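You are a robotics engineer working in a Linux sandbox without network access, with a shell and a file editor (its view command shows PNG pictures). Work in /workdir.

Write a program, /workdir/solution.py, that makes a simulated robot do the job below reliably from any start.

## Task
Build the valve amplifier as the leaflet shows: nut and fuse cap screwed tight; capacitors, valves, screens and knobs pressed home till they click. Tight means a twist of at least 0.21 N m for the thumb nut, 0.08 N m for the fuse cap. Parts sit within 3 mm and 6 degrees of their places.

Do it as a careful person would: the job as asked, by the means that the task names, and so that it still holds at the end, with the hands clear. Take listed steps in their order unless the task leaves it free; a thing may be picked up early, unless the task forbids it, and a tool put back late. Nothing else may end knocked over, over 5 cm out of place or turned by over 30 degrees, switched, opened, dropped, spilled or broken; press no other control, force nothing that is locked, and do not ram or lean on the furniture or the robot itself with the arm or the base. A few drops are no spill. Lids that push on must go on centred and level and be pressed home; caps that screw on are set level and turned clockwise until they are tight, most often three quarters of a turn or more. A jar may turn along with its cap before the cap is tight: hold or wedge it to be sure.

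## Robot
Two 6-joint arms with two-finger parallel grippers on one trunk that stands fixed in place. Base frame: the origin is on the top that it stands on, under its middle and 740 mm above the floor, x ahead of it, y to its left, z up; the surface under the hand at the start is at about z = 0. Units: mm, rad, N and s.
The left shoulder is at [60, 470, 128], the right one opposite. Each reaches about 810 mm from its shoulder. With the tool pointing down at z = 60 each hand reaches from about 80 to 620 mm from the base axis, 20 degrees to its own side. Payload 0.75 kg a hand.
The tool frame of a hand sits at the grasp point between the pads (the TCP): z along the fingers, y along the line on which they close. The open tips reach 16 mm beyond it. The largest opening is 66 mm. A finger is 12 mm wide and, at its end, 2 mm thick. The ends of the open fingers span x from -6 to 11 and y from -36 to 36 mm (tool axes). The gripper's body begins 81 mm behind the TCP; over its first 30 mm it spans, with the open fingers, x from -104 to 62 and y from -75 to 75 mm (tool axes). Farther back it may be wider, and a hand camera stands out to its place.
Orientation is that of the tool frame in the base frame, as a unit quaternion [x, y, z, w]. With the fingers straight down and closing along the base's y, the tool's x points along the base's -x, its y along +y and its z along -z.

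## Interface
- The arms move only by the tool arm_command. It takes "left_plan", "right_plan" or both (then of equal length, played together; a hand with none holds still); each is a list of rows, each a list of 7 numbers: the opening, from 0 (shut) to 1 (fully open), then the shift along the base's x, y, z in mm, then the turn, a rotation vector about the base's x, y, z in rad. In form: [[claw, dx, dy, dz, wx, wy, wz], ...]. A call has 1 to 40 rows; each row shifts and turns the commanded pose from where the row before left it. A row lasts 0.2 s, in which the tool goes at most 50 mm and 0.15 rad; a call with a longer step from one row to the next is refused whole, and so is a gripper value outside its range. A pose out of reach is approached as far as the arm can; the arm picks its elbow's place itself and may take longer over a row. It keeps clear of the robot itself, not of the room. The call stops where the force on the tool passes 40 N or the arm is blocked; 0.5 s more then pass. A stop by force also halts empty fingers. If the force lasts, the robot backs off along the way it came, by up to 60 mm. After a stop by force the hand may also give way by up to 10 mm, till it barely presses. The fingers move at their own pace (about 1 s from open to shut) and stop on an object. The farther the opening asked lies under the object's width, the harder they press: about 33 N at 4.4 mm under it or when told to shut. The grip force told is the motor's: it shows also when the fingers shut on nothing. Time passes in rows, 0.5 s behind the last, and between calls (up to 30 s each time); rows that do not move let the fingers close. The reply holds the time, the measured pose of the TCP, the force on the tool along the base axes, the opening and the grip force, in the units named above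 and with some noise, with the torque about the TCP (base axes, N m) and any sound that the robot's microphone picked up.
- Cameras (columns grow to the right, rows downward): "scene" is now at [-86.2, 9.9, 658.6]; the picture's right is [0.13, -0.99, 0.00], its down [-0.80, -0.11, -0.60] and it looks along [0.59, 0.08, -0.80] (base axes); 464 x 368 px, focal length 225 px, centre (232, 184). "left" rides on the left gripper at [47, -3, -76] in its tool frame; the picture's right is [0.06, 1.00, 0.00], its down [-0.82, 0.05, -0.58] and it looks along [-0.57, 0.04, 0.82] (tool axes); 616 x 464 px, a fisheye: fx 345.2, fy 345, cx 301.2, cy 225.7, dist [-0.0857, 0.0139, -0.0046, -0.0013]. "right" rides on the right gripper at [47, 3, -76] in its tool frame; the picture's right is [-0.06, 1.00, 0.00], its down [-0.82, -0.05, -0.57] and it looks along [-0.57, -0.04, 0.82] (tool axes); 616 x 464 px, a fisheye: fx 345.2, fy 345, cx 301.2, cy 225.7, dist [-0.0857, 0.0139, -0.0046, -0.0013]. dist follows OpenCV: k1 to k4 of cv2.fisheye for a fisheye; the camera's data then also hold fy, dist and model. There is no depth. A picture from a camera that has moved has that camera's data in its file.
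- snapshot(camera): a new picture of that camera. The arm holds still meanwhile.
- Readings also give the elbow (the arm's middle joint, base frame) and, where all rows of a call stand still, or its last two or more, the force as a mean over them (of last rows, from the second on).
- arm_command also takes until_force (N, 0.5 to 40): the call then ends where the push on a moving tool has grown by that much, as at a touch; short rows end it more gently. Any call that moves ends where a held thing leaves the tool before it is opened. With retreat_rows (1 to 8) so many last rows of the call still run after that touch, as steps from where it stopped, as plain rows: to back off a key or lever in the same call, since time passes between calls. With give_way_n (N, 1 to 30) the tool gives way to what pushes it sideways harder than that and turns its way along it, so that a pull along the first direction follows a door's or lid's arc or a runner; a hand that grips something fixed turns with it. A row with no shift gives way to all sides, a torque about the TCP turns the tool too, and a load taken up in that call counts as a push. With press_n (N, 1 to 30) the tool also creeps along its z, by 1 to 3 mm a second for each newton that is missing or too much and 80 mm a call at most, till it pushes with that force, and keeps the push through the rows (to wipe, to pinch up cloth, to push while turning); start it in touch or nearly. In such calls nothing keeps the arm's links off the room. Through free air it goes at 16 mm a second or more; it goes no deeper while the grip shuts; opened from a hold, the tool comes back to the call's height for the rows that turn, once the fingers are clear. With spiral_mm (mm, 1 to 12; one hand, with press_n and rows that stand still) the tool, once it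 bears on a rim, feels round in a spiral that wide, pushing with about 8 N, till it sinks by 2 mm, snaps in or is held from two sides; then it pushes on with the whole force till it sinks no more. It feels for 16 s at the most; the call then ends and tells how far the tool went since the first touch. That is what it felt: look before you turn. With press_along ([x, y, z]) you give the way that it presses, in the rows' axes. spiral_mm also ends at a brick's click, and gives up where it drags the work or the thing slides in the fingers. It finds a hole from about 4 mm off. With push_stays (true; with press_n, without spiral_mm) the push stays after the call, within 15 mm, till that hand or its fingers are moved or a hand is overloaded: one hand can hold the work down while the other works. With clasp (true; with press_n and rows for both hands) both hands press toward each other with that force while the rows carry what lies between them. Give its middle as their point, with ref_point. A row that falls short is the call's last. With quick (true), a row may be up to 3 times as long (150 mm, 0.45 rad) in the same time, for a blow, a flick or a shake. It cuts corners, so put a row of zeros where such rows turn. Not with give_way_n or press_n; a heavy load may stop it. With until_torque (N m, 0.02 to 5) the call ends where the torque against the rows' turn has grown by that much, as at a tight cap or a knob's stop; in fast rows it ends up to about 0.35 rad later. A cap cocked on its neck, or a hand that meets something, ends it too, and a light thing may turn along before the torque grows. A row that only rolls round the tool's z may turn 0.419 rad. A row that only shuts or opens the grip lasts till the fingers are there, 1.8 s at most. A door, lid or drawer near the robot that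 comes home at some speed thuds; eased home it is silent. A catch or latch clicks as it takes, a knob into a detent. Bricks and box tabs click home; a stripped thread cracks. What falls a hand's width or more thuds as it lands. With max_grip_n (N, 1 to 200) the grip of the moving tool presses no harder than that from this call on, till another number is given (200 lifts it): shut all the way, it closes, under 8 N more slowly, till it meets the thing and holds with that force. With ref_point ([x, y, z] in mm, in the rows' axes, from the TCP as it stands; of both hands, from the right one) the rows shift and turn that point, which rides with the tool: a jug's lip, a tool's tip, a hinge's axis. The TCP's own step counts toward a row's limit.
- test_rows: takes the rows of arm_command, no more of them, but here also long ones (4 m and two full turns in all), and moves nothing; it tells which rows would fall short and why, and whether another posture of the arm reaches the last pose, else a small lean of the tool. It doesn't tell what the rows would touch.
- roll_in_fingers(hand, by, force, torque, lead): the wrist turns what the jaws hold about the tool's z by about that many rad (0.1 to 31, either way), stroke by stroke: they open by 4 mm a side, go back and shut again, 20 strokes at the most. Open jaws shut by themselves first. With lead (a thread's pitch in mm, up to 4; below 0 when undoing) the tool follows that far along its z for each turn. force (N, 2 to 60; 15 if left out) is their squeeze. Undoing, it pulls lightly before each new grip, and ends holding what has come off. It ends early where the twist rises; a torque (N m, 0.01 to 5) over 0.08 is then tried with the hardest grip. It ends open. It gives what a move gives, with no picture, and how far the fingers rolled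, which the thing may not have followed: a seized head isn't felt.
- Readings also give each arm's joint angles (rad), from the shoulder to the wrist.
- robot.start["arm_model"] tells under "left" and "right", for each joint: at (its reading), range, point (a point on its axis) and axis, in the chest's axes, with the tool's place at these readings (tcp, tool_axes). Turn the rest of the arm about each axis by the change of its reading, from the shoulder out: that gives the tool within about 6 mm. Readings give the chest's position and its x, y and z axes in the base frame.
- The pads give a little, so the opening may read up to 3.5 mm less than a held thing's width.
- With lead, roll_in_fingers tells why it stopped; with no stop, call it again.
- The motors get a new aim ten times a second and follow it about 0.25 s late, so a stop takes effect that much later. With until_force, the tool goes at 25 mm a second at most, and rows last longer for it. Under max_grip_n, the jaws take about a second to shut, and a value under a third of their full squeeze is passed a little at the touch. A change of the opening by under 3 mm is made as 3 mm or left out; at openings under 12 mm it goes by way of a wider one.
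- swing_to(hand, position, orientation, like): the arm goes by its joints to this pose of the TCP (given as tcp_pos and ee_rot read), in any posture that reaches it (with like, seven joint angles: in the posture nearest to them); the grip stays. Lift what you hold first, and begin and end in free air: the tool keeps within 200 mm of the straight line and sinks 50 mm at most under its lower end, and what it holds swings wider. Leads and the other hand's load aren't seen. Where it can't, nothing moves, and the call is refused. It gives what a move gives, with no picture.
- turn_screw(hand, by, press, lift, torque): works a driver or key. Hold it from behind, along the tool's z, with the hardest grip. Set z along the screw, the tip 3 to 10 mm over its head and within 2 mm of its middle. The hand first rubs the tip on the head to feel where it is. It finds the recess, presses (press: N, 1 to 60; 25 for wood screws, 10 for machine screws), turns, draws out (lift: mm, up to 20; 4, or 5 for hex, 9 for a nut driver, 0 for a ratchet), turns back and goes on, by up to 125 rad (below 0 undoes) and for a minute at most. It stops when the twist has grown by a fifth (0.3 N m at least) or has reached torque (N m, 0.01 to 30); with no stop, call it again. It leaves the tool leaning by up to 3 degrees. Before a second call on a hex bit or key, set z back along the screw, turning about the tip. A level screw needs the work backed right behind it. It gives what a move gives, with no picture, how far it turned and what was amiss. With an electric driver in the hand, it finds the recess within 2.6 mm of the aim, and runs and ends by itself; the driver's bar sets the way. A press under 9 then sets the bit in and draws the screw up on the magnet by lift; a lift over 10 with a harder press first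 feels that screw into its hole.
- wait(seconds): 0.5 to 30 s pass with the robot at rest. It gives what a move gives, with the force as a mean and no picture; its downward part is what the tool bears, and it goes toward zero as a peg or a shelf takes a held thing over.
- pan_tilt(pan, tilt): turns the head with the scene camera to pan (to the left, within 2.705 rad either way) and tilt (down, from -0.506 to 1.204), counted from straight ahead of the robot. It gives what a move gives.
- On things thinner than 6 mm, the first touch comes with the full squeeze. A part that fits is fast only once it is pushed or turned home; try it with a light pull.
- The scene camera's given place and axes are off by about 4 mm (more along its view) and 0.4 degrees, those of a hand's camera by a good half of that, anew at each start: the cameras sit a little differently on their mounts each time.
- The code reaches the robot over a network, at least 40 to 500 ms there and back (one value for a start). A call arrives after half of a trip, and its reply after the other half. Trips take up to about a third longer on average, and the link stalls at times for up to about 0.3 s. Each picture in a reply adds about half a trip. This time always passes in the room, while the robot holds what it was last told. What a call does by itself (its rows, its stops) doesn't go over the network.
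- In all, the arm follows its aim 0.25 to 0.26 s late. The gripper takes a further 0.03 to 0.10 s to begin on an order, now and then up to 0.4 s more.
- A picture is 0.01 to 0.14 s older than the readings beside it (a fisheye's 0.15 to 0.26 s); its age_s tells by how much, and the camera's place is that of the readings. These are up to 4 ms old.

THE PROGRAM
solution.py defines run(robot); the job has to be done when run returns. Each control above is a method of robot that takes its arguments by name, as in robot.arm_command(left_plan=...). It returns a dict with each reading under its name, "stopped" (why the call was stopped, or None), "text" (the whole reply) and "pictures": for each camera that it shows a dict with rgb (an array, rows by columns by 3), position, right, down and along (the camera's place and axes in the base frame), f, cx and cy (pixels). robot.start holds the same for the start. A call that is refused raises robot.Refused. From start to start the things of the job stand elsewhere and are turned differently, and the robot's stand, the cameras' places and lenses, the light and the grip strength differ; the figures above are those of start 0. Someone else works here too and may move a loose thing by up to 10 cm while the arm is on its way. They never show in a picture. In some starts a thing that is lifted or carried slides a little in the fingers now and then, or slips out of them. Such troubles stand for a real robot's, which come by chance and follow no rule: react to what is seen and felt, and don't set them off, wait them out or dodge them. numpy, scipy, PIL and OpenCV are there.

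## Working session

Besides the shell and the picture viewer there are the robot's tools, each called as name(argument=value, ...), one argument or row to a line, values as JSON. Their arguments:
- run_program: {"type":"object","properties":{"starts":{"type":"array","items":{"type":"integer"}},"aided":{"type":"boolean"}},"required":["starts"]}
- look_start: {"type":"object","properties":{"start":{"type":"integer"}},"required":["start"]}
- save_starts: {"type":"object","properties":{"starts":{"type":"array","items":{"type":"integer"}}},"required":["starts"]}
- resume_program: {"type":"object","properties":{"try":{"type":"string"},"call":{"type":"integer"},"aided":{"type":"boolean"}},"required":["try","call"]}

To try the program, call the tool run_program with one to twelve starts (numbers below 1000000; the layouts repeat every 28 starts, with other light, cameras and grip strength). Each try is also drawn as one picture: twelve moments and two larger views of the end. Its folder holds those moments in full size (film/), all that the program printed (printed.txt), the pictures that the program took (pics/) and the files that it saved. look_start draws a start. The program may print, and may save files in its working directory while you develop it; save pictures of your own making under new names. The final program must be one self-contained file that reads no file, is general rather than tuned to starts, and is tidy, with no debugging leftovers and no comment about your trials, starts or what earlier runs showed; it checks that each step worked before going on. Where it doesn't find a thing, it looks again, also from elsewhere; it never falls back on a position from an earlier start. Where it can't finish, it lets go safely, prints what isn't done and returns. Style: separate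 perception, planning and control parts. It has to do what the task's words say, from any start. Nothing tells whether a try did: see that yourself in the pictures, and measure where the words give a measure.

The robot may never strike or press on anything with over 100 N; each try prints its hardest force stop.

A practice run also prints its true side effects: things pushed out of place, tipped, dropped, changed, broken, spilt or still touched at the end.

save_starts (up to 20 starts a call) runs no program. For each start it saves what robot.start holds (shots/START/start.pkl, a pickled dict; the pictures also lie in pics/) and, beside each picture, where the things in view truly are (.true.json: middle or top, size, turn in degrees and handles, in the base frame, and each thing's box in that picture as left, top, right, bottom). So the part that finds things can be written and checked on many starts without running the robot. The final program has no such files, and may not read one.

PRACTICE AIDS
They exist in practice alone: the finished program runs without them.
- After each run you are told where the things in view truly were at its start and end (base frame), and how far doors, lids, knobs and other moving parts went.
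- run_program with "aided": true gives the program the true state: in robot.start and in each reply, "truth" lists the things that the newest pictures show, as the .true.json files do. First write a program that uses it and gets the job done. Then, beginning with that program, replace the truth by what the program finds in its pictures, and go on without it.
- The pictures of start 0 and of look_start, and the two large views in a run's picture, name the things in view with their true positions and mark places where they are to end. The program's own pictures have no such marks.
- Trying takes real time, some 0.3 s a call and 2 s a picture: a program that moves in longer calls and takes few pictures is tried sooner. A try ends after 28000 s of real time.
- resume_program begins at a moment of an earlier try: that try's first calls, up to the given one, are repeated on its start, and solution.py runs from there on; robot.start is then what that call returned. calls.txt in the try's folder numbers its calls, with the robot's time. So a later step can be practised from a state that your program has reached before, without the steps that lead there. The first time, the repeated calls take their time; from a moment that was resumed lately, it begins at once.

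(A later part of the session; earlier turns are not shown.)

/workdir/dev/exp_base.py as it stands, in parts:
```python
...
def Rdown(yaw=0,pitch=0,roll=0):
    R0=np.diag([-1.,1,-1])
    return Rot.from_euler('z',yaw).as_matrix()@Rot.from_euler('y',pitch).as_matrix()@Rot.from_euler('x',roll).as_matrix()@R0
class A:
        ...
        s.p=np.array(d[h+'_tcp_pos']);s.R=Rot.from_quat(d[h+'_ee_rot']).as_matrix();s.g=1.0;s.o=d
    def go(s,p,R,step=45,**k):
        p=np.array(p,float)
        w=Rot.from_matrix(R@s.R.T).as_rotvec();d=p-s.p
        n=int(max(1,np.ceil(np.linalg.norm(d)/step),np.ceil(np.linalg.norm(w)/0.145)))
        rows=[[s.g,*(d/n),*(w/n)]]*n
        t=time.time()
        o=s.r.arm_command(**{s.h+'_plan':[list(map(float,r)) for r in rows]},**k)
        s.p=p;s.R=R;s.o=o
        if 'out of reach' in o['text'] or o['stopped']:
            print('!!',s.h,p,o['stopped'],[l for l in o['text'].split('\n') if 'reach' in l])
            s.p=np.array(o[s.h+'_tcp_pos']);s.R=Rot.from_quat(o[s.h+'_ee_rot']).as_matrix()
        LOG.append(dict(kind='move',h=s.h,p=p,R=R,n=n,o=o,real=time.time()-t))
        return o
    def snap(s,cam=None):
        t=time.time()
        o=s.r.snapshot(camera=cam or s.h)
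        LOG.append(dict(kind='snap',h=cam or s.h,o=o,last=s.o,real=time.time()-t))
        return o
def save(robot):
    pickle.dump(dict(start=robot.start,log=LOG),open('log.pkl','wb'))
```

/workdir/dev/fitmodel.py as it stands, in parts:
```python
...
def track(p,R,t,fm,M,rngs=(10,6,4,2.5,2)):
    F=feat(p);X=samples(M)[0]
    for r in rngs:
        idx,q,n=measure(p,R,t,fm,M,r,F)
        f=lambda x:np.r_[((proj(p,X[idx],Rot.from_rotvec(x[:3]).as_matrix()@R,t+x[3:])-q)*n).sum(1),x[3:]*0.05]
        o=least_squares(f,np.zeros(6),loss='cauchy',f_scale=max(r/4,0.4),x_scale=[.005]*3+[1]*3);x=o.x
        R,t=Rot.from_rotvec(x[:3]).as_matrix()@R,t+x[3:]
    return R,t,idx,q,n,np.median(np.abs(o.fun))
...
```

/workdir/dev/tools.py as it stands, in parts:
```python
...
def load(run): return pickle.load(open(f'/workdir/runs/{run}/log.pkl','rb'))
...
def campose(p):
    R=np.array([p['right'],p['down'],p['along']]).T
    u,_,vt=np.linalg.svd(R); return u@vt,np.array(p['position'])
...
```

View /workdir/v/a.png

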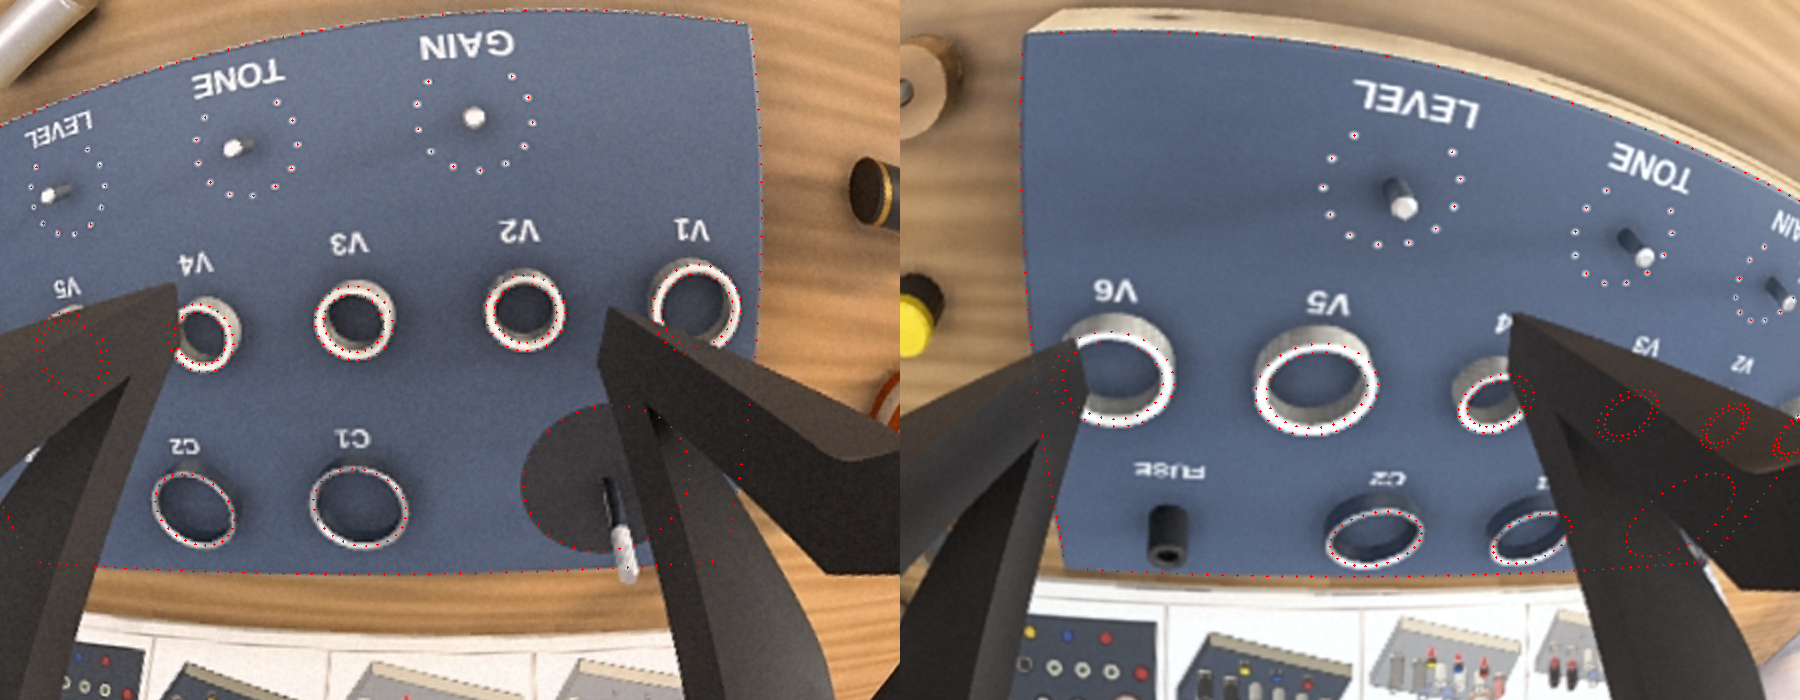

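```bash
cd /workdir/dev; cat > kin0.py <<'EOF'
import numpy as np
from scipy.spatial.transform import Rotation as Rot
IDX=[0,1,3,4,5,6]
def rv(w):
    a=np.linalg.norm(w)
    if a<1e-12: return np.eye(3)
    k=w/a;K=np.array([[0,-k[2],k[1]],[k[2],0,-k[0]],[-k[1],k[0],0]])
    return np.eye(3)+np.sin(a)*K+(1-np.cos(a))*K@K
def lg(R): return Rot.from_matrix(R).as_rotvec()
# ideal ViperX at zero: arm along +x of its own frame
def fk(q,sg,full=False):
    "q: six readings"
    R=np.eye(3);p=np.array([60,470.*sg,128]);P=[];Ax=[]
    def J(axis,a):
        nonlocal R
        P.append(p.copy());Ax.append(R@axis);R=R@rv(np.array(axis,float)*a)
    J([0,0,-sg],q[0]);J([0,1,0],q[1]);p=p+R@[60,0,300]
    J([0,1,0],q[2]+E0);p=p+R@[300,0,0]
    J([-sg*S4,0,0],q[3]);J([0,1,0],q[4]);J([-sg,0,0],q[5]);p=p+R@[LT,0,0]
    Rt=R@np.array([[0,0,1],[0,1,0],[-1,0,0.]])
    return (Rt,p,np.array(P),np.array(Ax)) if full else (Rt,p)
E0=-np.pi/2;S4=1;LT=199.7
def jac(q,sg,pt=None):
    R,p,P,A=fk(q,sg,True)
    return np.r_[np.cross(A,(p if pt is None else pt)-P).T,A.T]
EOF
python3 -c "
from kin0 import *
import pickle
np.set_printoptions(precision=3,suppress=True,linewidth=150)
d=pickle.load(open('../shots/0/start.pkl','rb'))
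for h,sg in (('left',1),('right',-1)):
    m=d['arm_model'][h];q=np.array(m['at'])[IDX]
    R,p,P,A=fk(q,sg,True)
    print(p,np.array(m['tcp'])+[0,0,128]);print(R.T,m['tool_axes']);print(np.c_[P-[0,0,128],np.array(m['point'])[IDX]]);print(np.c_[A,np.array(m['axis'])[IDX]])
"

```

```text
[340.195  92.233 224.899] [340.   92.5 225.1]
[[-1.     0.007  0.011]
 [ 0.007  1.     0.013]
 [-0.011  0.013 -1.   ]] [[-0.9999, 0.0063, 0.01], [0.0064, 0.9999, 0.0126], [-0.0099, 0.0127, -0.9999]]
[[ 60.    470.      0.     60.    470.    -48.   ]
 [ 60.    470.      0.     60.    470.      0.   ]
 [165.771 327.528 249.227 165.5   327.9   249.5  ]
 [342.356  89.67  296.571 283.2   169.3   281.   ]
 [342.356  89.67  296.571 342.1    90.    296.8  ]
 [342.356  89.67  296.571 340.9    91.3   192.1  ]]
[[ 0.     0.    -1.     0.     0.    -1.   ]
 [ 0.803  0.596  0.     0.803  0.596  0.   ]
 [ 0.803  0.596  0.     0.803  0.596  0.   ]
 [-0.589  0.793 -0.158 -0.589  0.793 -0.158]
 [ 0.803  0.596 -0.001  0.803  0.596 -0.001]
 [ 0.011 -0.013  1.     0.011 -0.013  1.   ]]
[ 327.044 -131.463  226.085] [ 326.9 -131.8  226.2]
[[-1.    -0.006  0.01 ]
 [-0.006  1.    -0.011]
 [-0.01  -0.011 -1.   ]] [[-0.9999, -0.0049, 0.0093], [-0.005, 0.9999, -0.0113], [-0.0092, -0.0114, -0.9999]]
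[[  60.    -470.       0.      60.    -470.     -48.   ]
 [  60.    -470.       0.      60.    -470.       0.   ]
 [ 143.727 -363.945  274.485  143.5   -364.3    274.6  ]
 [ 329.059 -129.19   297.762  267.    -207.8    290.2  ]
 [ 329.059 -129.19   297.762  328.8   -129.5    297.9  ]
 [ 329.059 -129.19   297.762  327.7   -130.7    193.2  ]]
[[ 0.     0.     1.     0.     0.     1.   ]
 [-0.785  0.62   0.    -0.785  0.62   0.   ]
 [-0.785  0.62   0.    -0.785  0.62   0.   ]
 [ 0.618  0.783  0.078  0.618  0.782  0.078]
 [-0.785  0.62   0.001 -0.785  0.62   0.001]
 [-0.01  -0.011 -1.    -0.01  -0.011 -1.   ]]
```

```bash
cd /workdir/dev; sed -i 's/\[60,0,300\]/[59.55,0,300]/' kin0.py; cat > an1.py <<'EOF'
from fitmodel import *
from kin0 import *
np.set_printoptions(precision=2,suppress=True,linewidth=170)
M,V=pickle.load(open('V1.pkl','rb'))
for k,v in dict(pad=[-108,60,30.5],V1=[-134,-6,12,14.9,9],V2=[-80,-6,9.4,12,9],V3=[-28,-6,9.4,12,9],V4=[24,-6,9.4,12,9],V5=[79,-6,13.9,16.9,9],V6=[135,-6,13.9,16.9,9],C1=[-20,62,15.5,17.5,9],C2=[45,62,15.5,17.5,9],K1=[-70,-66,17,135],K2=[0,-66,17,135],K3=[70,-66,17,135]).items(): M[k]=v
import fitmodel
s0=fitmodel.samples
def s1(M):
    X,N,K=s0(M); o=(K==0)&((abs(X[:,0])==160)|(abs(X[:,1])==100)); X[o]-=N[o]*0.65
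    return X,N,K
fitmodel.samples=s1
Q=np.array([[0,-1,0],[1,0,0],[0,0,1.]])
E=[];out=[]
for v in V:
    p=v['p'];R,t,idx,q,n,e=track(p,v['R'],v['t'],v['fm'],M,(3,2,1.5));v.update(R=R,t=t,e=e,n=len(idx))
    h=v['h'];sg=1 if h=='left' else -1;o=v['last'];q=np.array(o[h+'_joint angles'])[IDX]
    Rt,pt=fk(q,sg);Rr=Rot.from_quat(o[h+'_ee_rot']).as_matrix()
    Rc,tc=campose(p)
    E.append(np.r_[Rt.T@(o[h+'_tcp_pos']-pt),lg(Rt.T@Rr)*57.3,Rt.T@(tc-pt),lg(Rt.T@Rc)*57.3])
    out.append(dict(run=v['run'],h=h,sg=sg,q=q,R=Q.T@R,t=Q.T@t+[348,50,0],Rc=Rc,tc=tc,e=e,n=len(idx),F=np.r_[o[h+'_ft_force'],o[h+'_moment']]))
E=np.array(E)
for k in range(6): print(E[k*22:k*22+22].mean(0),E[k*22:k*22+22].std(0))
print(np.percentile([v['e'] for v in V],[50,90,100]))
pickle.dump((M,V),open('V2.pkl','wb'));pickle.dump(out,open('P2.pkl','wb'))
for k in range(6):
  print(out[k*22]['run'],out[k*22]['h']);DQ=[]
  for o in out[k*22:k*22+22]:
    d=np.r_[o['t']-o['tc'],lg(o['R']@o['Rc'].T)];J=jac(o['q'],o['sg'],o['tc'])
    dq=np.linalg.solve(J,d)*57.3;DQ.append(dq)
    if k in(0,): print(o['q'],dq,d[:3],o['n'],(J.T@np.r_[o['F'][:3],o['F'][3:]*1000])/1000)
  print(np.mean(DQ,0),np.std(DQ,0))
EOF
python3 an1.py
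```

```text
[ -0.03  -0.09  -0.07   0.03  -0.05  -0.05  47.67  -4.06 -74.75 -28.2  -26.48  83.51] [0.2  0.27 0.28 0.08 0.07 0.07 1.02 0.7  0.48 0.09 0.09 0.1 ]
[ -0.11   0.03  -0.12   0.02  -0.04   0.03  46.41   3.08 -76.7  -26.91 -28.65  90.17] [0.28 0.23 0.41 0.06 0.06 0.06 0.35 0.56 0.62 0.09 0.1  0.11]
[ -0.01   0.01   0.1    0.02  -0.03  -0.05  47.79  -2.22 -74.8  -28.16 -26.39  83.49] [0.33 0.27 0.35 0.06 0.06 0.08 0.77 0.6  0.34 0.09 0.12 0.1 ]
[ -0.08   0.03   0.06  -0.02  -0.05   0.06  46.88   2.38 -76.15 -26.97 -28.61  90.17] [0.27 0.26 0.37 0.06 0.06 0.05 0.6  0.36 0.41 0.08 0.1  0.06]
[ -0.08  -0.03   0.11  -0.01  -0.04  -0.03  46.06  -2.21 -74.44 -28.13 -26.53  83.61] [0.23 0.27 0.25 0.07 0.06 0.06 0.89 1.06 0.62 0.11 0.13 0.13]
[ -0.08  -0.02   0.1    0.01  -0.04   0.04  47.38   2.72 -76.5  -26.88 -28.65  90.3 ] [0.26 0.19 0.3  0.07 0.07 0.06 0.56 0.71 0.49 0.12 0.16 0.11]
[0.24 0.25 0.32]
005_start8 left
[ 0.85  0.74  0.73  0.15  1.95 -0.01] [-1.7  -1.15  0.95  3.91 -1.18 -1.04] [5.25 5.67 5.28] 352 [ 0.06 -0.27  1.46  0.02  1.08 -0.07]
[ 0.82  0.18  1.54  0.08  1.41 -1.13] [-1.61 -0.26 -0.95  4.18  0.22 -0.96] [2.26 0.2  4.18] 330 [ 0.49  0.77 -2.01 -0.14 -1.07 -0.39]
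[0.92 0.51 1.12 0.13 1.65 0.34] [-1.7  -1.73  1.53  3.55 -1.45 -1.92] [3.74 6.68 7.51] 351 [ 0.15 -0.03  1.94 -0.27  0.91 -0.27]
[ 1.3   0.34  1.18 -0.2   1.7   1.33] [-1.28 -1.85  1.91  3.73 -1.61 -0.96] [0.07 5.77 5.76] 295 [ 0.4   1.68  1.26  0.04 -0.11 -0.05]
[ 0.99  0.43  1.04 -0.08  1.78 -0.75] [-1.44 -1.16  0.5   4.1  -1.14 -0.56] [1.56 3.45 2.86] 348 [-0.49 -0.28  1.76  0.07  0.93  0.33]
[ 0.95 -0.22  1.84 -0.03  1.26  0.01] [-1.35 -0.75 -0.21  3.81 -0.43 -1.46] [-1.27 -0.13  4.59] 350 [ 0.11  0.59 -1.51  0.11 -0.72  0.07]
[ 1.08  0.17  1.43 -0.    1.51  1.01] [-1.5  -2.16  1.95  3.35 -1.55 -1.42] [-0.19  7.55  7.16] 335 [ 0.41 -0.1   2.   -0.27  0.79 -0.38]
[ 1.   -0.05  1.74 -0.09  1.28 -0.16] [-1.31 -1.13  0.24  3.7  -0.69 -0.42] [-2.01  1.36  3.88] 351 [ 0.12  0.78 -1.49 -0.14 -0.75 -0.09]
[0.97 0.64 0.75 0.07 1.94 0.72] [-1.51 -2.72  3.5   3.32 -2.55 -1.45] [2.69 8.48 7.49] 348 [ 0.36  0.06  1.75 -0.18  1.15 -0.43]
[ 1.26  0.32  1.35 -0.32  1.56  1.38] [-1.4  -1.59  0.88  4.19 -0.87 -1.48] [-0.49  4.59  8.04] 347 [ 0.3   0.3  -2.27  0.26 -1.13  0.5 ]
[ 1.16 -0.07  1.9  -0.29  1.09  0.78] [-1.12 -1.26  0.33  3.2  -0.42 -0.39] [-1.7   1.98  5.44] 320 [ 0.08  0.54 -2.24 -0.04 -1.04  0.29]
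[ 1.01  0.65  0.82 -0.01  1.8   1.01] [-1.24 -3.4   4.88  3.24 -3.25 -1.16] [-0.35  8.92  7.14] 350 [ 0.28 -0.29  1.59 -0.13  1.24 -0.47]
[ 0.85  0.07  1.55  0.04  1.49 -0.76] [-1.66 -0.71 -0.32  4.08 -0.34 -1.15] [0.83 1.47 3.99] 333 [ 0.23  0.7  -1.89 -0.12 -0.87 -0.26]
[ 1.03  0.37  1.39 -0.19  1.49 -0.89] [-1.48 -1.27  0.34  4.47 -0.61 -0.9 ] [-0.05  3.98  2.92] 321 [-0.44 -0.16  1.69  0.28  0.7   0.29]
[ 0.87 -0.09  1.91  0.1   1.03 -0.66] [-1.47 -0.62 -0.49  3.48  0.18 -1.52] [1.39 0.62 5.34] 328 [-0.08  0.38 -1.71 -0.22 -0.74 -0.23]
[ 0.81  0.07  1.68  0.21  1.25 -0.76] [-1.5  -1.54  0.89  3.55 -1.27 -0.93] [-0.58  2.95  4.69] 319 [-0.3   0.17  1.96 -0.19  0.7   0.13]
[0.91 0.31 1.39 0.08 1.45 0.71] [-1.72 -1.88  1.54  3.71 -1.41 -1.64] [1.6  6.34 8.29] 342 [ 0.31  0.05  2.02 -0.12  0.78 -0.33]
[ 0.97  0.3   1.5  -0.09  1.31 -1.08] [-1.42 -0.78 -0.21  4.18 -0.25 -0.59] [0.55 2.2  3.11] 295 [ 0.31  0.69 -1.9  -0.09 -1.01 -0.33]
[ 0.72  0.25  1.38  0.23  1.56 -1.1 ] [-1.31 -0.44 -0.1   3.35 -0.75 -0.99] [2.21 0.6  2.37] 312 [-0.1   1.38  0.76 -0.02 -0.37 -0.03]
[ 0.67  0.06  1.7   0.26  1.29 -0.94] [-1.74 -0.43 -0.98  3.92  0.4  -1.36] [3.15 0.25 7.33] 348 [ 0.18  0.53 -1.85 -0.04 -0.95 -0.34]
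[ 1.02  0.5   1.13 -0.07  1.7  -0.06] [-1.68 -1.77  1.54  4.05 -1.84 -1.34] [2.94 5.72 4.27] 368 [ 0.05 -0.2   1.76  0.13  0.88 -0.  ]
[ 1.27  0.27  1.38 -0.23  1.43  1.63] [-1.29 -1.8   1.58  3.64 -1.05 -1.53] [-0.27  6.66  6.9 ] 381 [-0.41  0.58 -2.14  0.11 -1.18  0.52]
[-1.47 -1.38  0.88  3.76 -0.99 -1.14] [0.17 0.75 1.37 0.35 0.86 0.4 ]
005_start8 right
[-1.83 -1.49  2.56  4.45 -0.38 -2.36] [0.34 0.68 1.27 0.39 0.88 0.6 ]
005_start0 left
[-1.18 -0.4  -0.79  2.69  1.78 -2.91] [0.37 0.63 0.96 0.47 0.79 0.99]
005_start0 right
[ 1.1  -0.3   0.02 -2.11 -0.03  0.71] [0.49 0.81 1.22 0.53 1.02 0.96]
005_start4 left
[-1.48 -2.18  2.12  6.52 -1.87  2.6 ] [2.52 2.51 4.15 3.25 3.41 3.28]
005_start4 right
[ 0.81 -0.39  0.09 -0.76 -0.67  3.25] [0.44 0.57 0.92 0.22 0.37 0.43]
```

```bash
cd /workdir/dev; cat > an2.py <<'EOF'
from kin0 import *
import pickle
np.set_printoptions(precision=2,suppress=True,linewidth=170)
out=pickle.load(open('P2.pkl','rb'))
def grav(q,sg):
    R,p,P,A=fk(q,sg,True)
    pts=[(P[1]+0.7*(P[2]-P[1]),0.79,2),(P[2]+0.4*(P[4]-P[2]),0.74,3),(P[4]+0.45*(p-P[4]),0.75,6)]
    t=np.zeros(6)
    for x,m,k in pts:
        for i in range(k): t[i]+=A[i]@np.cross((x-P[i])/1000,[0,0,-9.81*m])
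    return t
def design(o,terms):
    J=jac(o['q'],o['sg'],o['tc']);q=o['q'];cols=[];sd=[]
    Jt=jac(q,o['sg']);tau=Jt.T@np.r_[o['F'][:3],o['F'][3:]*1000]/1000
    for i in range(6): cols.append(J[:,i]/57.3);sd.append(3)
    for i in range(3): cols.append(np.r_[o['Rc'][:,i],0,0,0]);sd.append(1.5)
    for i in range(3): cols.append(np.r_[0,0,0,o['Rc'][:,i]/57.3]);sd.append(0.25)
    cols.append(np.r_[0,0,1,0,0,0.]);sd.append(10)
    g=grav(q,o['sg'])
    if 'g' in terms:
        for i in (1,2,3,4): cols.append(J[:,i]*g[i]/57.3);sd.append(1)
    if 'f' in terms:
        for i in range(6): cols.append(J[:,i]*tau[i]/57.3);sd.append(1)
    if 's' in terms:
        for i in range(6): cols.append(J[:,i]*(q[i]-[1,.3,1.3,0,1.5,0][i])/57.3);sd.append(1)
    if 'b' in terms:
        for i in range(6): cols.append(np.eye(6)[i]*(1 if i<3 else 1/57.3));sd.append(2 if i<3 else .5)
    return np.array(cols).T,np.array(sd)
W=np.array([1/0.4]*3+[57.3/0.12]*3)
for terms in ('','g','gf','gs','gfs','gfsb'):
  print('==',terms)
  for k in range(6):
    O=[o for o in out[k*22:k*22+22] if o['e']<0.29]
    A=[];b=[]
    for o in O:
        D,sd=design(o,terms);A.append(D*W[:,None]);b.append(np.r_[o['t']-o['tc'],lg(o['R']@o['Rc'].T)]*W)
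    A=np.vstack(A);b=np.concatenate(b);w=np.ones(len(b))
    for _ in range(6):
        x=np.linalg.solve((A.T*w)@A+np.diag(1/sd**2),(A.T*w)@b);r=b-A@x;w=1/(1+(r/3)**2)
    r=(r.reshape(-1,6)/W)*np.array([1]*3+[57.3]*3)
    print(len(O),np.median(abs(r),0)*1.48, x if terms in('g','gfs') else '')
EOF
python3 an2.py
```

```text
== 
22 [0.84 2.05 1.43 0.18 0.27 0.48] 
22 [1.17 1.1  1.02 0.19 0.36 0.65] 
22 [2.   1.94 0.86 0.3  0.41 1.06] 
22 [1.85 1.03 1.76 0.32 0.44 1.45] 
21 [1.27 2.1  2.35 0.14 0.13 0.14] 
22 [0.45 0.34 0.41 0.11 0.06 0.07] 
== g
22 [0.78 1.65 0.95 0.2  0.24 0.43] [-1.23 -1.46  3.6   3.68 -0.13 -1.01  2.87 -0.12  1.53 -0.37 -0.09 -0.14 -1.46  0.03 -1.14  2.49  1.98]
22 [1.21 1.06 0.78 0.21 0.35 0.68] [-1.97 -0.78  0.87  4.4   1.42 -2.52  0.76 -2.75 -1.08 -0.25  0.02 -0.01 -5.77 -0.02 -0.18  0.02  1.54]
22 [2.14 2.4  0.68 0.25 0.33 1.06] [-1.18 -0.33 -2.25  2.53  1.67 -3.13 -0.64 -0.37  2.35  0.03 -0.22 -0.12  2.54 -0.03  0.54  2.49  0.3 ]
22 [1.8  1.12 1.66 0.34 0.43 1.44] [ 1.02  1.05 -4.11 -2.11  1.02  0.55 -0.06 -2.34 -0.12 -0.09 -0.16 -0.11 -2.17 -0.12  0.9   0.66  1.95]
21 [0.93 1.63 0.64 0.27 0.15 0.16] [-2.44 -2.5   8.34  7.72 -0.59  1.34  0.08 -1.23 -2.78 -0.39 -0.13 -0.07 -6.84  0.07 -2.45  0.45  1.22]
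22 [0.45 0.35 0.4  0.11 0.08 0.06] [ 0.54  0.34  0.01 -0.85 -0.61  2.96  2.06 -1.01 -6.38 -0.2   0.22  0.14 -2.17 -0.03 -0.13 -0.32 -0.12]
== gf
22 [1.08 1.63 0.71 0.16 0.21 0.39] 
22 [1.18 0.86 0.92 0.2  0.31 0.72] 
22 [2.19 2.3  0.83 0.25 0.35 1.  ] 
22 [1.73 1.24 1.38 0.19 0.4  1.36] 
21 [0.75 1.3  0.42 0.18 0.13 0.15] 
22 [0.42 0.37 0.31 0.11 0.08 0.07] 
== gs
22 [0.95 1.07 0.85 0.13 0.27 0.23] 
22 [1.04 0.83 0.85 0.19 0.35 0.72] 
22 [1.62 2.   0.69 0.26 0.38 0.59] 
22 [2.39 1.05 0.91 0.18 0.4  1.04] 
21 [1.08 0.95 0.74 0.18 0.12 0.08] 
22 [0.35 0.34 0.32 0.1  0.1  0.04] 
== gfs
22 [0.67 1.07 0.99 0.12 0.26 0.23] [-1.27 -0.33  1.2   3.65 -0.03 -0.98  2.41  2.43 -2.72 -0.35 -0.13 -0.15 -7.46 -0.17 -0.34  0.59  0.15 -0.1   0.02  0.02  0.54 -0.03  0.67 -0.29 -0.39 -1.79 -1.07 -1.74
 -0.37]
22 [1.11 0.73 0.65 0.21 0.34 0.64] [-1.98 -0.79 -3.2   4.46  2.13 -2.45  0.74 -3.36 -0.7  -0.18  0.03 -0.01 -7.21  0.03  0.75 -0.09 -0.37 -0.03  0.06 -0.03 -0.57 -0.01 -0.4   0.13 -0.81 -1.65  0.01 -1.69
 -0.34]
22 [1.83 1.66 0.46 0.28 0.41 0.5 ] [-1.25  1.59 -3.51  2.5   2.19 -3.03 -0.54  2.3  -4.5   0.01 -0.26 -0.15 -7.1  -0.33  0.74  1.01 -0.88 -0.01  0.11 -0.02  0.41  0.    1.93 -2.16  0.54 -1.11 -1.76 -1.19
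 -0.82]
22 [2.76 1.09 0.83 0.19 0.26 1.03] [ 1.07  0.67 -4.98 -2.14  1.49  0.73 -0.23 -2.44 -2.04 -0.04 -0.15 -0.09 -3.4   0.03  0.81  0.19 -0.47 -0.06  0.02 -0.03  0.41 -0.02  1.56 -0.95 -1.46 -1.69 -0.51 -2.18
 -0.92]
21 [0.93 0.95 0.53 0.14 0.15 0.09] [-2.44 -2.47  6.6   7.74 -0.21  1.29 -0.16 -0.13 -1.8  -0.34 -0.11 -0.06 -9.63  0.   -1.86  0.01  1.09  0.07 -0.03  0.05  0.03 -0.08 -0.09  1.18 -0.46 -0.9   0.17 -0.72
  0.07]
22 [0.46 0.31 0.27 0.1  0.1  0.04] [ 0.52  0.47 -0.45 -0.83 -0.49  2.97  2.07 -1.59 -4.93 -0.19  0.22  0.13 -1.25 -0.06 -0.01 -0.09 -0.29 -0.01  0.04 -0.03 -0.07  0.04  0.16  0.51  0.14 -0.19  0.36 -0.37
  0.05]
== gfsb
22 [0.75 0.99 0.83 0.12 0.26 0.24] 
22 [0.68 0.9  0.77 0.16 0.31 0.63] 
22 [1.64 1.63 0.73 0.22 0.29 0.4 ] 
22 [2.62 0.93 0.87 0.2  0.27 0.99] 
21 [0.59 0.39 0.38 0.1  0.17 0.06] 
22 [0.38 0.27 0.19 0.08 0.1  0.05] 
```

```bash
cd /workdir; python3 - <<'EOF'
s=open('dev/exp_base.py').read()
s=s.replace("def go(s,p,R,step=45,**k):","def go(s,p,R,step=45,still=3,**k):").replace("rows=[[s.g,*(d/n),*(w/n)]]*n","rows=[[s.g,*(d/n),*(w/n)]]*n+[[s.g,0,0,0,0,0,0]]*still")
open('dev/exp_base.py','w').write(s)
EOF
cat dev/exp_base.py > solution.py; cat >> solution.py <<'EOF'
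def run(robot):
    t0=time.time()
    L=A(robot,'left');R=A(robot,'right')
    rng=np.random.default_rng(2)
    C=np.array([348,50,40.])
    for a,b,sg in ((L,R,1),(R,L,-1)):
        b.go([250,-sg*330,250],Rdown(0))
        k=0
        while k<30:
            yaw=-sg*(0.9+rng.uniform(-2.2,2.2))
            tilt=rng.uniform(0,0.9) if k%2 else rng.uniform(0,0.15); az=-sg*(0.9+rng.uniform(-2.5,2.5))
            Rm=Rot.from_rotvec(tilt*np.array([np.sin(az),-np.cos(az),0])).as_matrix()@Rdown(yaw)
            al=Rm@np.array([-0.35,0,0.93]); al/=np.linalg.norm(al)
            if al[2]>-0.5: continue
            tgt=C+np.array([rng.uniform(-70,40),rng.uniform(-120,120),0])
            z=rng.uniform(130,240)
            cam=tgt-al*(z+70-40)/abs(al[2])
            p=cam-Rm@np.array([47,0,-76.])
            w=p-200*Rm[:,2]
            if p[0]>370 or w[0]>400 or p[2]<130 or p[0]<140 or w[0]<140: continue
            d=np.linalg.norm(w-np.array([60,sg*470,128]))
            if d>585 or d<300: continue
            a.go(p,Rm); a.snap();k+=1
            if k%10==0: a.go(p,Rm,still=1); a.snap()
        a.go([300,sg*100,200],Rdown(-sg*1.0))
        for g in (0.75,0.5,0.25,0,1):
            a.g=g; a.go(a.p,a.R,still=4); a.snap()
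        a.go([250,sg*330,250],Rdown(0))
    L.snap('scene')
    save(robot); print('real',time.time()-t0)
EOF
```

```text
(no output)
```

run_program(
  starts=[0,4,8,11],
)

```text
start 0: the program ran to its end; ended at 231 s after 159 calls; force stops 0; side effects: none; picture: runs/006_start0/film.png
truly, at the start (base frame, mm): amplifier chassis middle [348.0, 50.0, 46.0], turned -90.0 degrees; ring transformer middle [306.0, 281.0, 15.0], turned -163.0 degrees; clamp disc middle [333.0, 503.0, 6.0], turned -27.0 degrees; fuse middle [368.0, -166.0, 20.0], turned -111.0 degrees; thumb nut middle [416.0, -222.0, 7.0], turned 70.0 degrees; blue capacitor middle [147.0, 90.0, 15.0], turned -35.0 degrees; blue capacitor middle [451.0, -152.0, 15.0], turned 165.0 degrees; red rectifier valve middle [221.0, -144.0, 13.0], turned 112.0 degrees; large black valve middle [598.0, 454.0, 16.0], turned 178.0 degrees; large black valve middle [409.0, 277.0, 16.0], turned 124.0 degrees; small green valve middle [514.0, 365.0, 10.0], turned -3.0 degrees; valve screen middle [107.0, -8.0, 15.0], turned 62.0 degrees; small green valve middle [358.0, -254.0, 10.0], turned -146.0 degrees; valve screen middle [171.0, 355.0, 15.0], turned -126.0 degrees; small green valve middle [223.0, 435.0, 10.0], turned 142.0 degrees; valve screen middle [537.0, -204.0, 15.0], turned 108.0 degrees
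truly, at the end (base frame, mm): amplifier chassis middle [348.0, 50.0, 46.0], turned -90.0 degrees; ring transformer middle [306.0, 281.0, 15.0], turned -163.0 degrees; clamp disc middle [333.0, 503.0, 6.0], turned -27.0 degrees; fuse middle [368.0, -166.0, 20.0], turned -111.0 degrees; thumb nut middle [416.0, -222.0, 7.0], turned 70.0 degrees; blue capacitor middle [147.0, 90.0, 15.0], turned -35.0 degrees; blue capacitor middle [451.0, -152.0, 15.0], turned 165.0 degrees; red rectifier valve middle [221.0, -144.0, 13.0], turned 112.0 degrees; large black valve middle [598.0, 454.0, 16.0], turned 178.0 degrees; large black valve middle [409.0, 277.0, 16.0], turned 124.0 degrees; small green valve middle [514.0, 365.0, 10.0], turned -3.0 degrees; valve screen middle [107.0, -8.0, 15.0], turned 62.0 degrees; small green valve middle [358.0, -254.0, 10.0], turned -146.0 degrees; valve screen middle [171.0, 355.0, 15.0], turned -126.0 degrees; small green valve middle [223.0, 435.0, 10.0], turned 142.0 degrees; valve screen middle [537.0, -204.0, 15.0], turned 108.0 degrees
!! left [297.37796905 110.43790248 215.61817612] None ['left hand out of reach, approached as far as the arm can: row 11 (row 11: joint 6 at its end (1 is at the shoulder); short by 1.0 mm and 0.07 rad)']
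!! left [268.15310317  15.75488155 176.92662413] None ['left hand out of reach, approached as far as the arm can: row 1 (row 1: joint 6 at its end (1 is at the shoulder); short by 10.0 mm and 0.14 rad)']
!! left [268.15310317  15.75488155 176.92662413] None ['left hand out of reach, approached as far as the arm can: row 1 (row 1: joint 6 at its end (1 is at the shoulder); short by 9.0 mm and 0.14 rad)']
!! left [365.45178374 106.71317129 147.08582743] None ['left hand out of reach, approached as far as the arm can: row 8 (row 8: joint 6 at its end (1 is at the shoulder); short by 8.0 mm and 0.14 rad)']
real 460.69699788093567

start 4: the program ran to its end; ended at 276 s after 159 calls; force stops 0; side effects: none; picture: runs/006_start4/film.png
truly, at the start (base frame, mm): amplifier chassis middle [348.0, 50.0, 46.0], turned -90.0 degrees; ring transformer middle [532.0, 376.0, 15.0], turned 87.0 degrees; clamp disc middle [276.0, 341.0, 6.0], turned 85.0 degrees; fuse middle [412.0, -153.0, 20.0], turned -110.0 degrees; thumb nut middle [375.0, -226.0, 7.0], turned 24.0 degrees; blue capacitor middle [275.0, -166.0, 15.0], turned 114.0 degrees; blue capacitor middle [185.0, -92.0, 15.0], turned -104.0 degrees; red rectifier valve middle [591.0, -320.0, 13.0], turned 36.0 degrees; large black valve middle [405.0, 366.0, 16.0], turned -19.0 degrees; large black valve middle [467.0, 267.0, 16.0], turned -26.0 degrees; small green valve middle [193.0, 486.0, 10.0], turned -65.0 degrees; valve screen middle [121.0, -74.0, 15.0], turned -72.0 degrees; small green valve middle [480.0, -87.0, 10.0], turned 161.0 degrees; valve screen middle [169.0, 199.0, 15.0], turned -55.0 degrees; small green valve middle [226.0, 264.0, 10.0], turned 175.0 degrees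; valve screen middle [490.0, -215.0, 15.0], turned -167.0 degrees
truly, at the end (base frame, mm): amplifier chassis middle [348.0, 50.0, 46.0], turned -90.0 degrees; ring transformer middle [532.0, 376.0, 15.0], turned 87.0 degrees; clamp disc middle [276.0, 341.0, 6.0], turned 85.0 degrees; fuse middle [412.0, -153.0, 20.0], turned -110.0 degrees; thumb nut middle [375.0, -226.0, 7.0], turned 24.0 degrees; blue capacitor middle [275.0, -166.0, 15.0], turned 114.0 degrees; blue capacitor middle [185.0, -92.0, 15.0], turned -104.0 degrees; red rectifier valve middle [591.0, -320.0, 13.0], turned 36.0 degrees; large black valve middle [405.0, 366.0, 16.0], turned -19.0 degrees; large black valve middle [467.0, 267.0, 16.0], turned -26.0 degrees; small green valve middle [193.0, 486.0, 10.0], turned -65.0 degrees; valve screen middle [121.0, -74.0, 15.0], turned -72.0 degrees; small green valve middle [480.0, -87.0, 10.0], turned 161.0 degrees; valve screen middle [169.0, 199.0, 15.0], turned -55.0 degrees; small green valve middle [226.0, 264.0, 10.0], turned 175.0 degrees; valve screen middle [490.0, -215.0, 15.0], turned -167.0 degrees
!! left [297.37796905 110.43790248 215.61817612] None ['left hand out of reach, approached as far as the arm can: row 11 (row 11: joint 6 at its end (1 is at the shoulder); short by 1.0 mm and 0.087 rad)']
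!! left [268.15310317  15.75488155 176.92662413] None ['left hand out of reach, approached as far as the arm can: row 1 (row 1: joint 6 at its end (1 is at the shoulder); short by 10.0 mm and 0.14 rad)']
!! left [268.15310317  15.75488155 176.92662413] None ['left hand out of reach, approached as far as the arm can: row 1 (row 1: joint 6 at its end (1 is at the shoulder); short by 10.0 mm and 0.14 rad)']
!! left [365.45178374 106.71317129 147.08582743] None ['left hand out of reach, approached as far as the arm can: row 8 (row 8: joint 6 at its end (1 is at the shoulder); short by 8.0 mm and 0.14 rad)']
real 518.9818167686462

start 8: the program ran to its end; ended at 234 s after 159 calls; force stops 0; side effects: none; picture: runs/006_start8/film.png
truly, at the start (base frame, mm): amplifier chassis middle [348.0, 50.0, 46.0], turned -90.0 degrees; ring transformer middle [406.0, 318.0, 15.0], turned -49.0 degrees; clamp disc middle [128.0, 179.0, 6.0], turned -34.0 degrees; fuse middle [267.0, -154.0, 20.0], turned -57.0 degrees; thumb nut middle [475.0, -302.0, 7.0], turned -67.0 degrees; blue capacitor middle [181.0, -155.0, 15.0], turned -72.0 degrees; blue capacitor middle [87.0, -185.0, 15.0], turned -97.0 degrees; red rectifier valve middle [459.0, -180.0, 13.0], turned -172.0 degrees; large black valve middle [307.0, 306.0, 16.0], turned -96.0 degrees; large black valve middle [397.0, 428.0, 16.0], turned 69.0 degrees; small green valve middle [236.0, 476.0, 10.0], turned -170.0 degrees; valve screen middle [205.0, -46.0, 15.0], turned -69.0 degrees; small green valve middle [220.0, -284.0, 10.0], turned -126.0 degrees; valve screen middle [219.0, 397.0, 15.0], turned -125.0 degrees; small green valve middle [481.0, 214.0, 10.0], turned 113.0 degrees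; valve screen middle [554.0, -244.0, 15.0], turned -145.0 degrees
truly, at the end (base frame, mm): amplifier chassis middle [348.0, 50.0, 46.0], turned -90.0 degrees; ring transformer middle [406.0, 318.0, 15.0], turned -49.0 degrees; clamp disc middle [128.0, 179.0, 6.0], turned -34.0 degrees; fuse middle [267.0, -154.0, 20.0], turned -57.0 degrees; thumb nut middle [475.0, -302.0, 7.0], turned -67.0 degrees; blue capacitor middle [181.0, -155.0, 15.0], turned -72.0 degrees; blue capacitor middle [87.0, -185.0, 15.0], turned -97.0 degrees; red rectifier valve middle [459.0, -180.0, 13.0], turned -172.0 degrees; large black valve middle [307.0, 306.0, 16.0], turned -96.0 degrees; large black valve middle [397.0, 428.0, 16.0], turned 69.0 degrees; small green valve middle [236.0, 476.0, 10.0], turned -170.0 degrees; valve screen middle [205.0, -46.0, 15.0], turned -69.0 degrees; small green valve middle [220.0, -284.0, 10.0], turned -126.0 degrees; valve screen middle [219.0, 397.0, 15.0], turned -125.0 degrees; small green valve middle [481.0, 214.0, 10.0], turned 113.0 degrees; valve screen middle [554.0, -244.0, 15.0], turned -145.0 degrees
!! left [297.37796905 110.43790248 215.61817612] None ['left hand out of reach, approached as far as the arm can: row 11 (row 11: joint 6 at its end (1 is at the shoulder); short by 1.0 mm and 0.07 rad)']
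!! left [268.15310317  15.75488155 176.92662413] None ['left hand out of reach, approached as far as the arm can: row 1 (row 1: joint 6 at its end (1 is at the shoulder); short by 10.0 mm and 0.14 rad)']
!! left [268.15310317  15.75488155 176.92662413] None ['left hand out of reach, approached as far as the arm can: row 1 (row 1: joint 6 at its end (1 is at the shoulder); short by 9.0 mm and 0.14 rad)']
!! left [365.45178374 106.71317129 147.08582743] None ['left hand out of reach, approached as far as the arm can: row 8 (row 8: joint 6 at its end (1 is at the shoulder); short by 9.0 mm and 0.14 rad)']
real 469.31883335113525

start 11: the program ran to its end; ended at 316 s after 159 calls; force stops 0; side effects: none; picture: runs/006_start11/film.png
truly, at the start (base frame, mm): amplifier chassis middle [348.0, 50.0, 46.0], turned -90.0 degrees; ring transformer middle [340.0, 392.0, 15.0], turned -168.0 degrees; clamp disc middle [320.0, 262.0, 6.0], turned 81.0 degrees; fuse middle [385.0, -164.0, 20.0], turned -110.0 degrees; thumb nut middle [213.0, -71.0, 7.0], turned -103.0 degrees; blue capacitor middle [562.0, -236.0, 15.0], turned -149.0 degrees; blue capacitor middle [273.0, -159.0, 15.0], turned 166.0 degrees; red rectifier valve middle [284.0, -278.0, 13.0], turned 142.0 degrees; large black valve middle [578.0, 339.0, 16.0], turned -52.0 degrees; large black valve middle [388.0, 501.0, 16.0], turned -150.0 degrees; small green valve middle [89.0, 91.0, 10.0], turned -11.0 degrees; valve screen middle [479.0, 35.0, 15.0], turned 97.0 degrees; small green valve middle [211.0, -247.0, 10.0], turned -62.0 degrees; valve screen middle [158.0, 335.0, 15.0], turned 76.0 degrees; small green valve middle [495.0, 331.0, 10.0], turned 122.0 degrees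; valve screen middle [103.0, -117.0, 15.0], turned -133.0 degrees
truly, at the end (base frame, mm): amplifier chassis middle [348.0, 50.0, 46.0], turned -90.0 degrees; ring transformer middle [340.0, 392.0, 15.0], turned -168.0 degrees; clamp disc middle [320.0, 262.0, 6.0], turned 81.0 degrees; fuse middle [385.0, -164.0, 20.0], turned -110.0 degrees; thumb nut middle [213.0, -71.0, 7.0], turned -103.0 degrees; blue capacitor middle [562.0, -236.0, 15.0], turned -149.0 degrees; blue capacitor middle [273.0, -159.0, 15.0], turned 166.0 degrees; red rectifier valve middle [284.0, -278.0, 13.0], turned 142.0 degrees; large black valve middle [578.0, 339.0, 16.0], turned -52.0 degrees; large black valve middle [388.0, 501.0, 16.0], turned -150.0 degrees; small green valve middle [89.0, 91.0, 10.0], turned -11.0 degrees; valve screen middle [479.0, 35.0, 15.0], turned 97.0 degrees; small green valve middle [211.0, -247.0, 10.0], turned -62.0 degrees; valve screen middle [158.0, 335.0, 15.0], turned 76.0 degrees; small green valve middle [495.0, 331.0, 10.0], turned 122.0 degrees; valve screen middle [103.0, -117.0, 15.0], turned -133.0 degrees
!! left [297.37796905 110.43790248 215.61817612] None ['left hand out of reach, approached as far as the arm can: row 11 (row 11: joint 6 at its end (1 is at the shoulder); short by 1.0 mm and 0.087 rad)']
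!! left [268.15310317  15.75488155 176.92662413] None ['left hand out of reach, approached as far as the arm can: row 1 (row 1: joint 6 at its end (1 is at the shoulder); short by 10.0 mm and 0.14 rad)']
!! left [268.15310317  15.75488155 176.92662413] None ['left hand out of reach, approached as far as the arm can: row 1 (row 1: joint 6 at its end (1 is at the shoulder); short by 10.0 mm and 0.14 rad)']
!! left [365.45178374 106.71317129 147.08582743] None ['left hand out of reach, approached as far as the arm can: row 8 (row 8: joint 6 at its end (1 is at the shoulder); short by 9.0 mm and 0.14 rad)']
real 581.7703185081482
```

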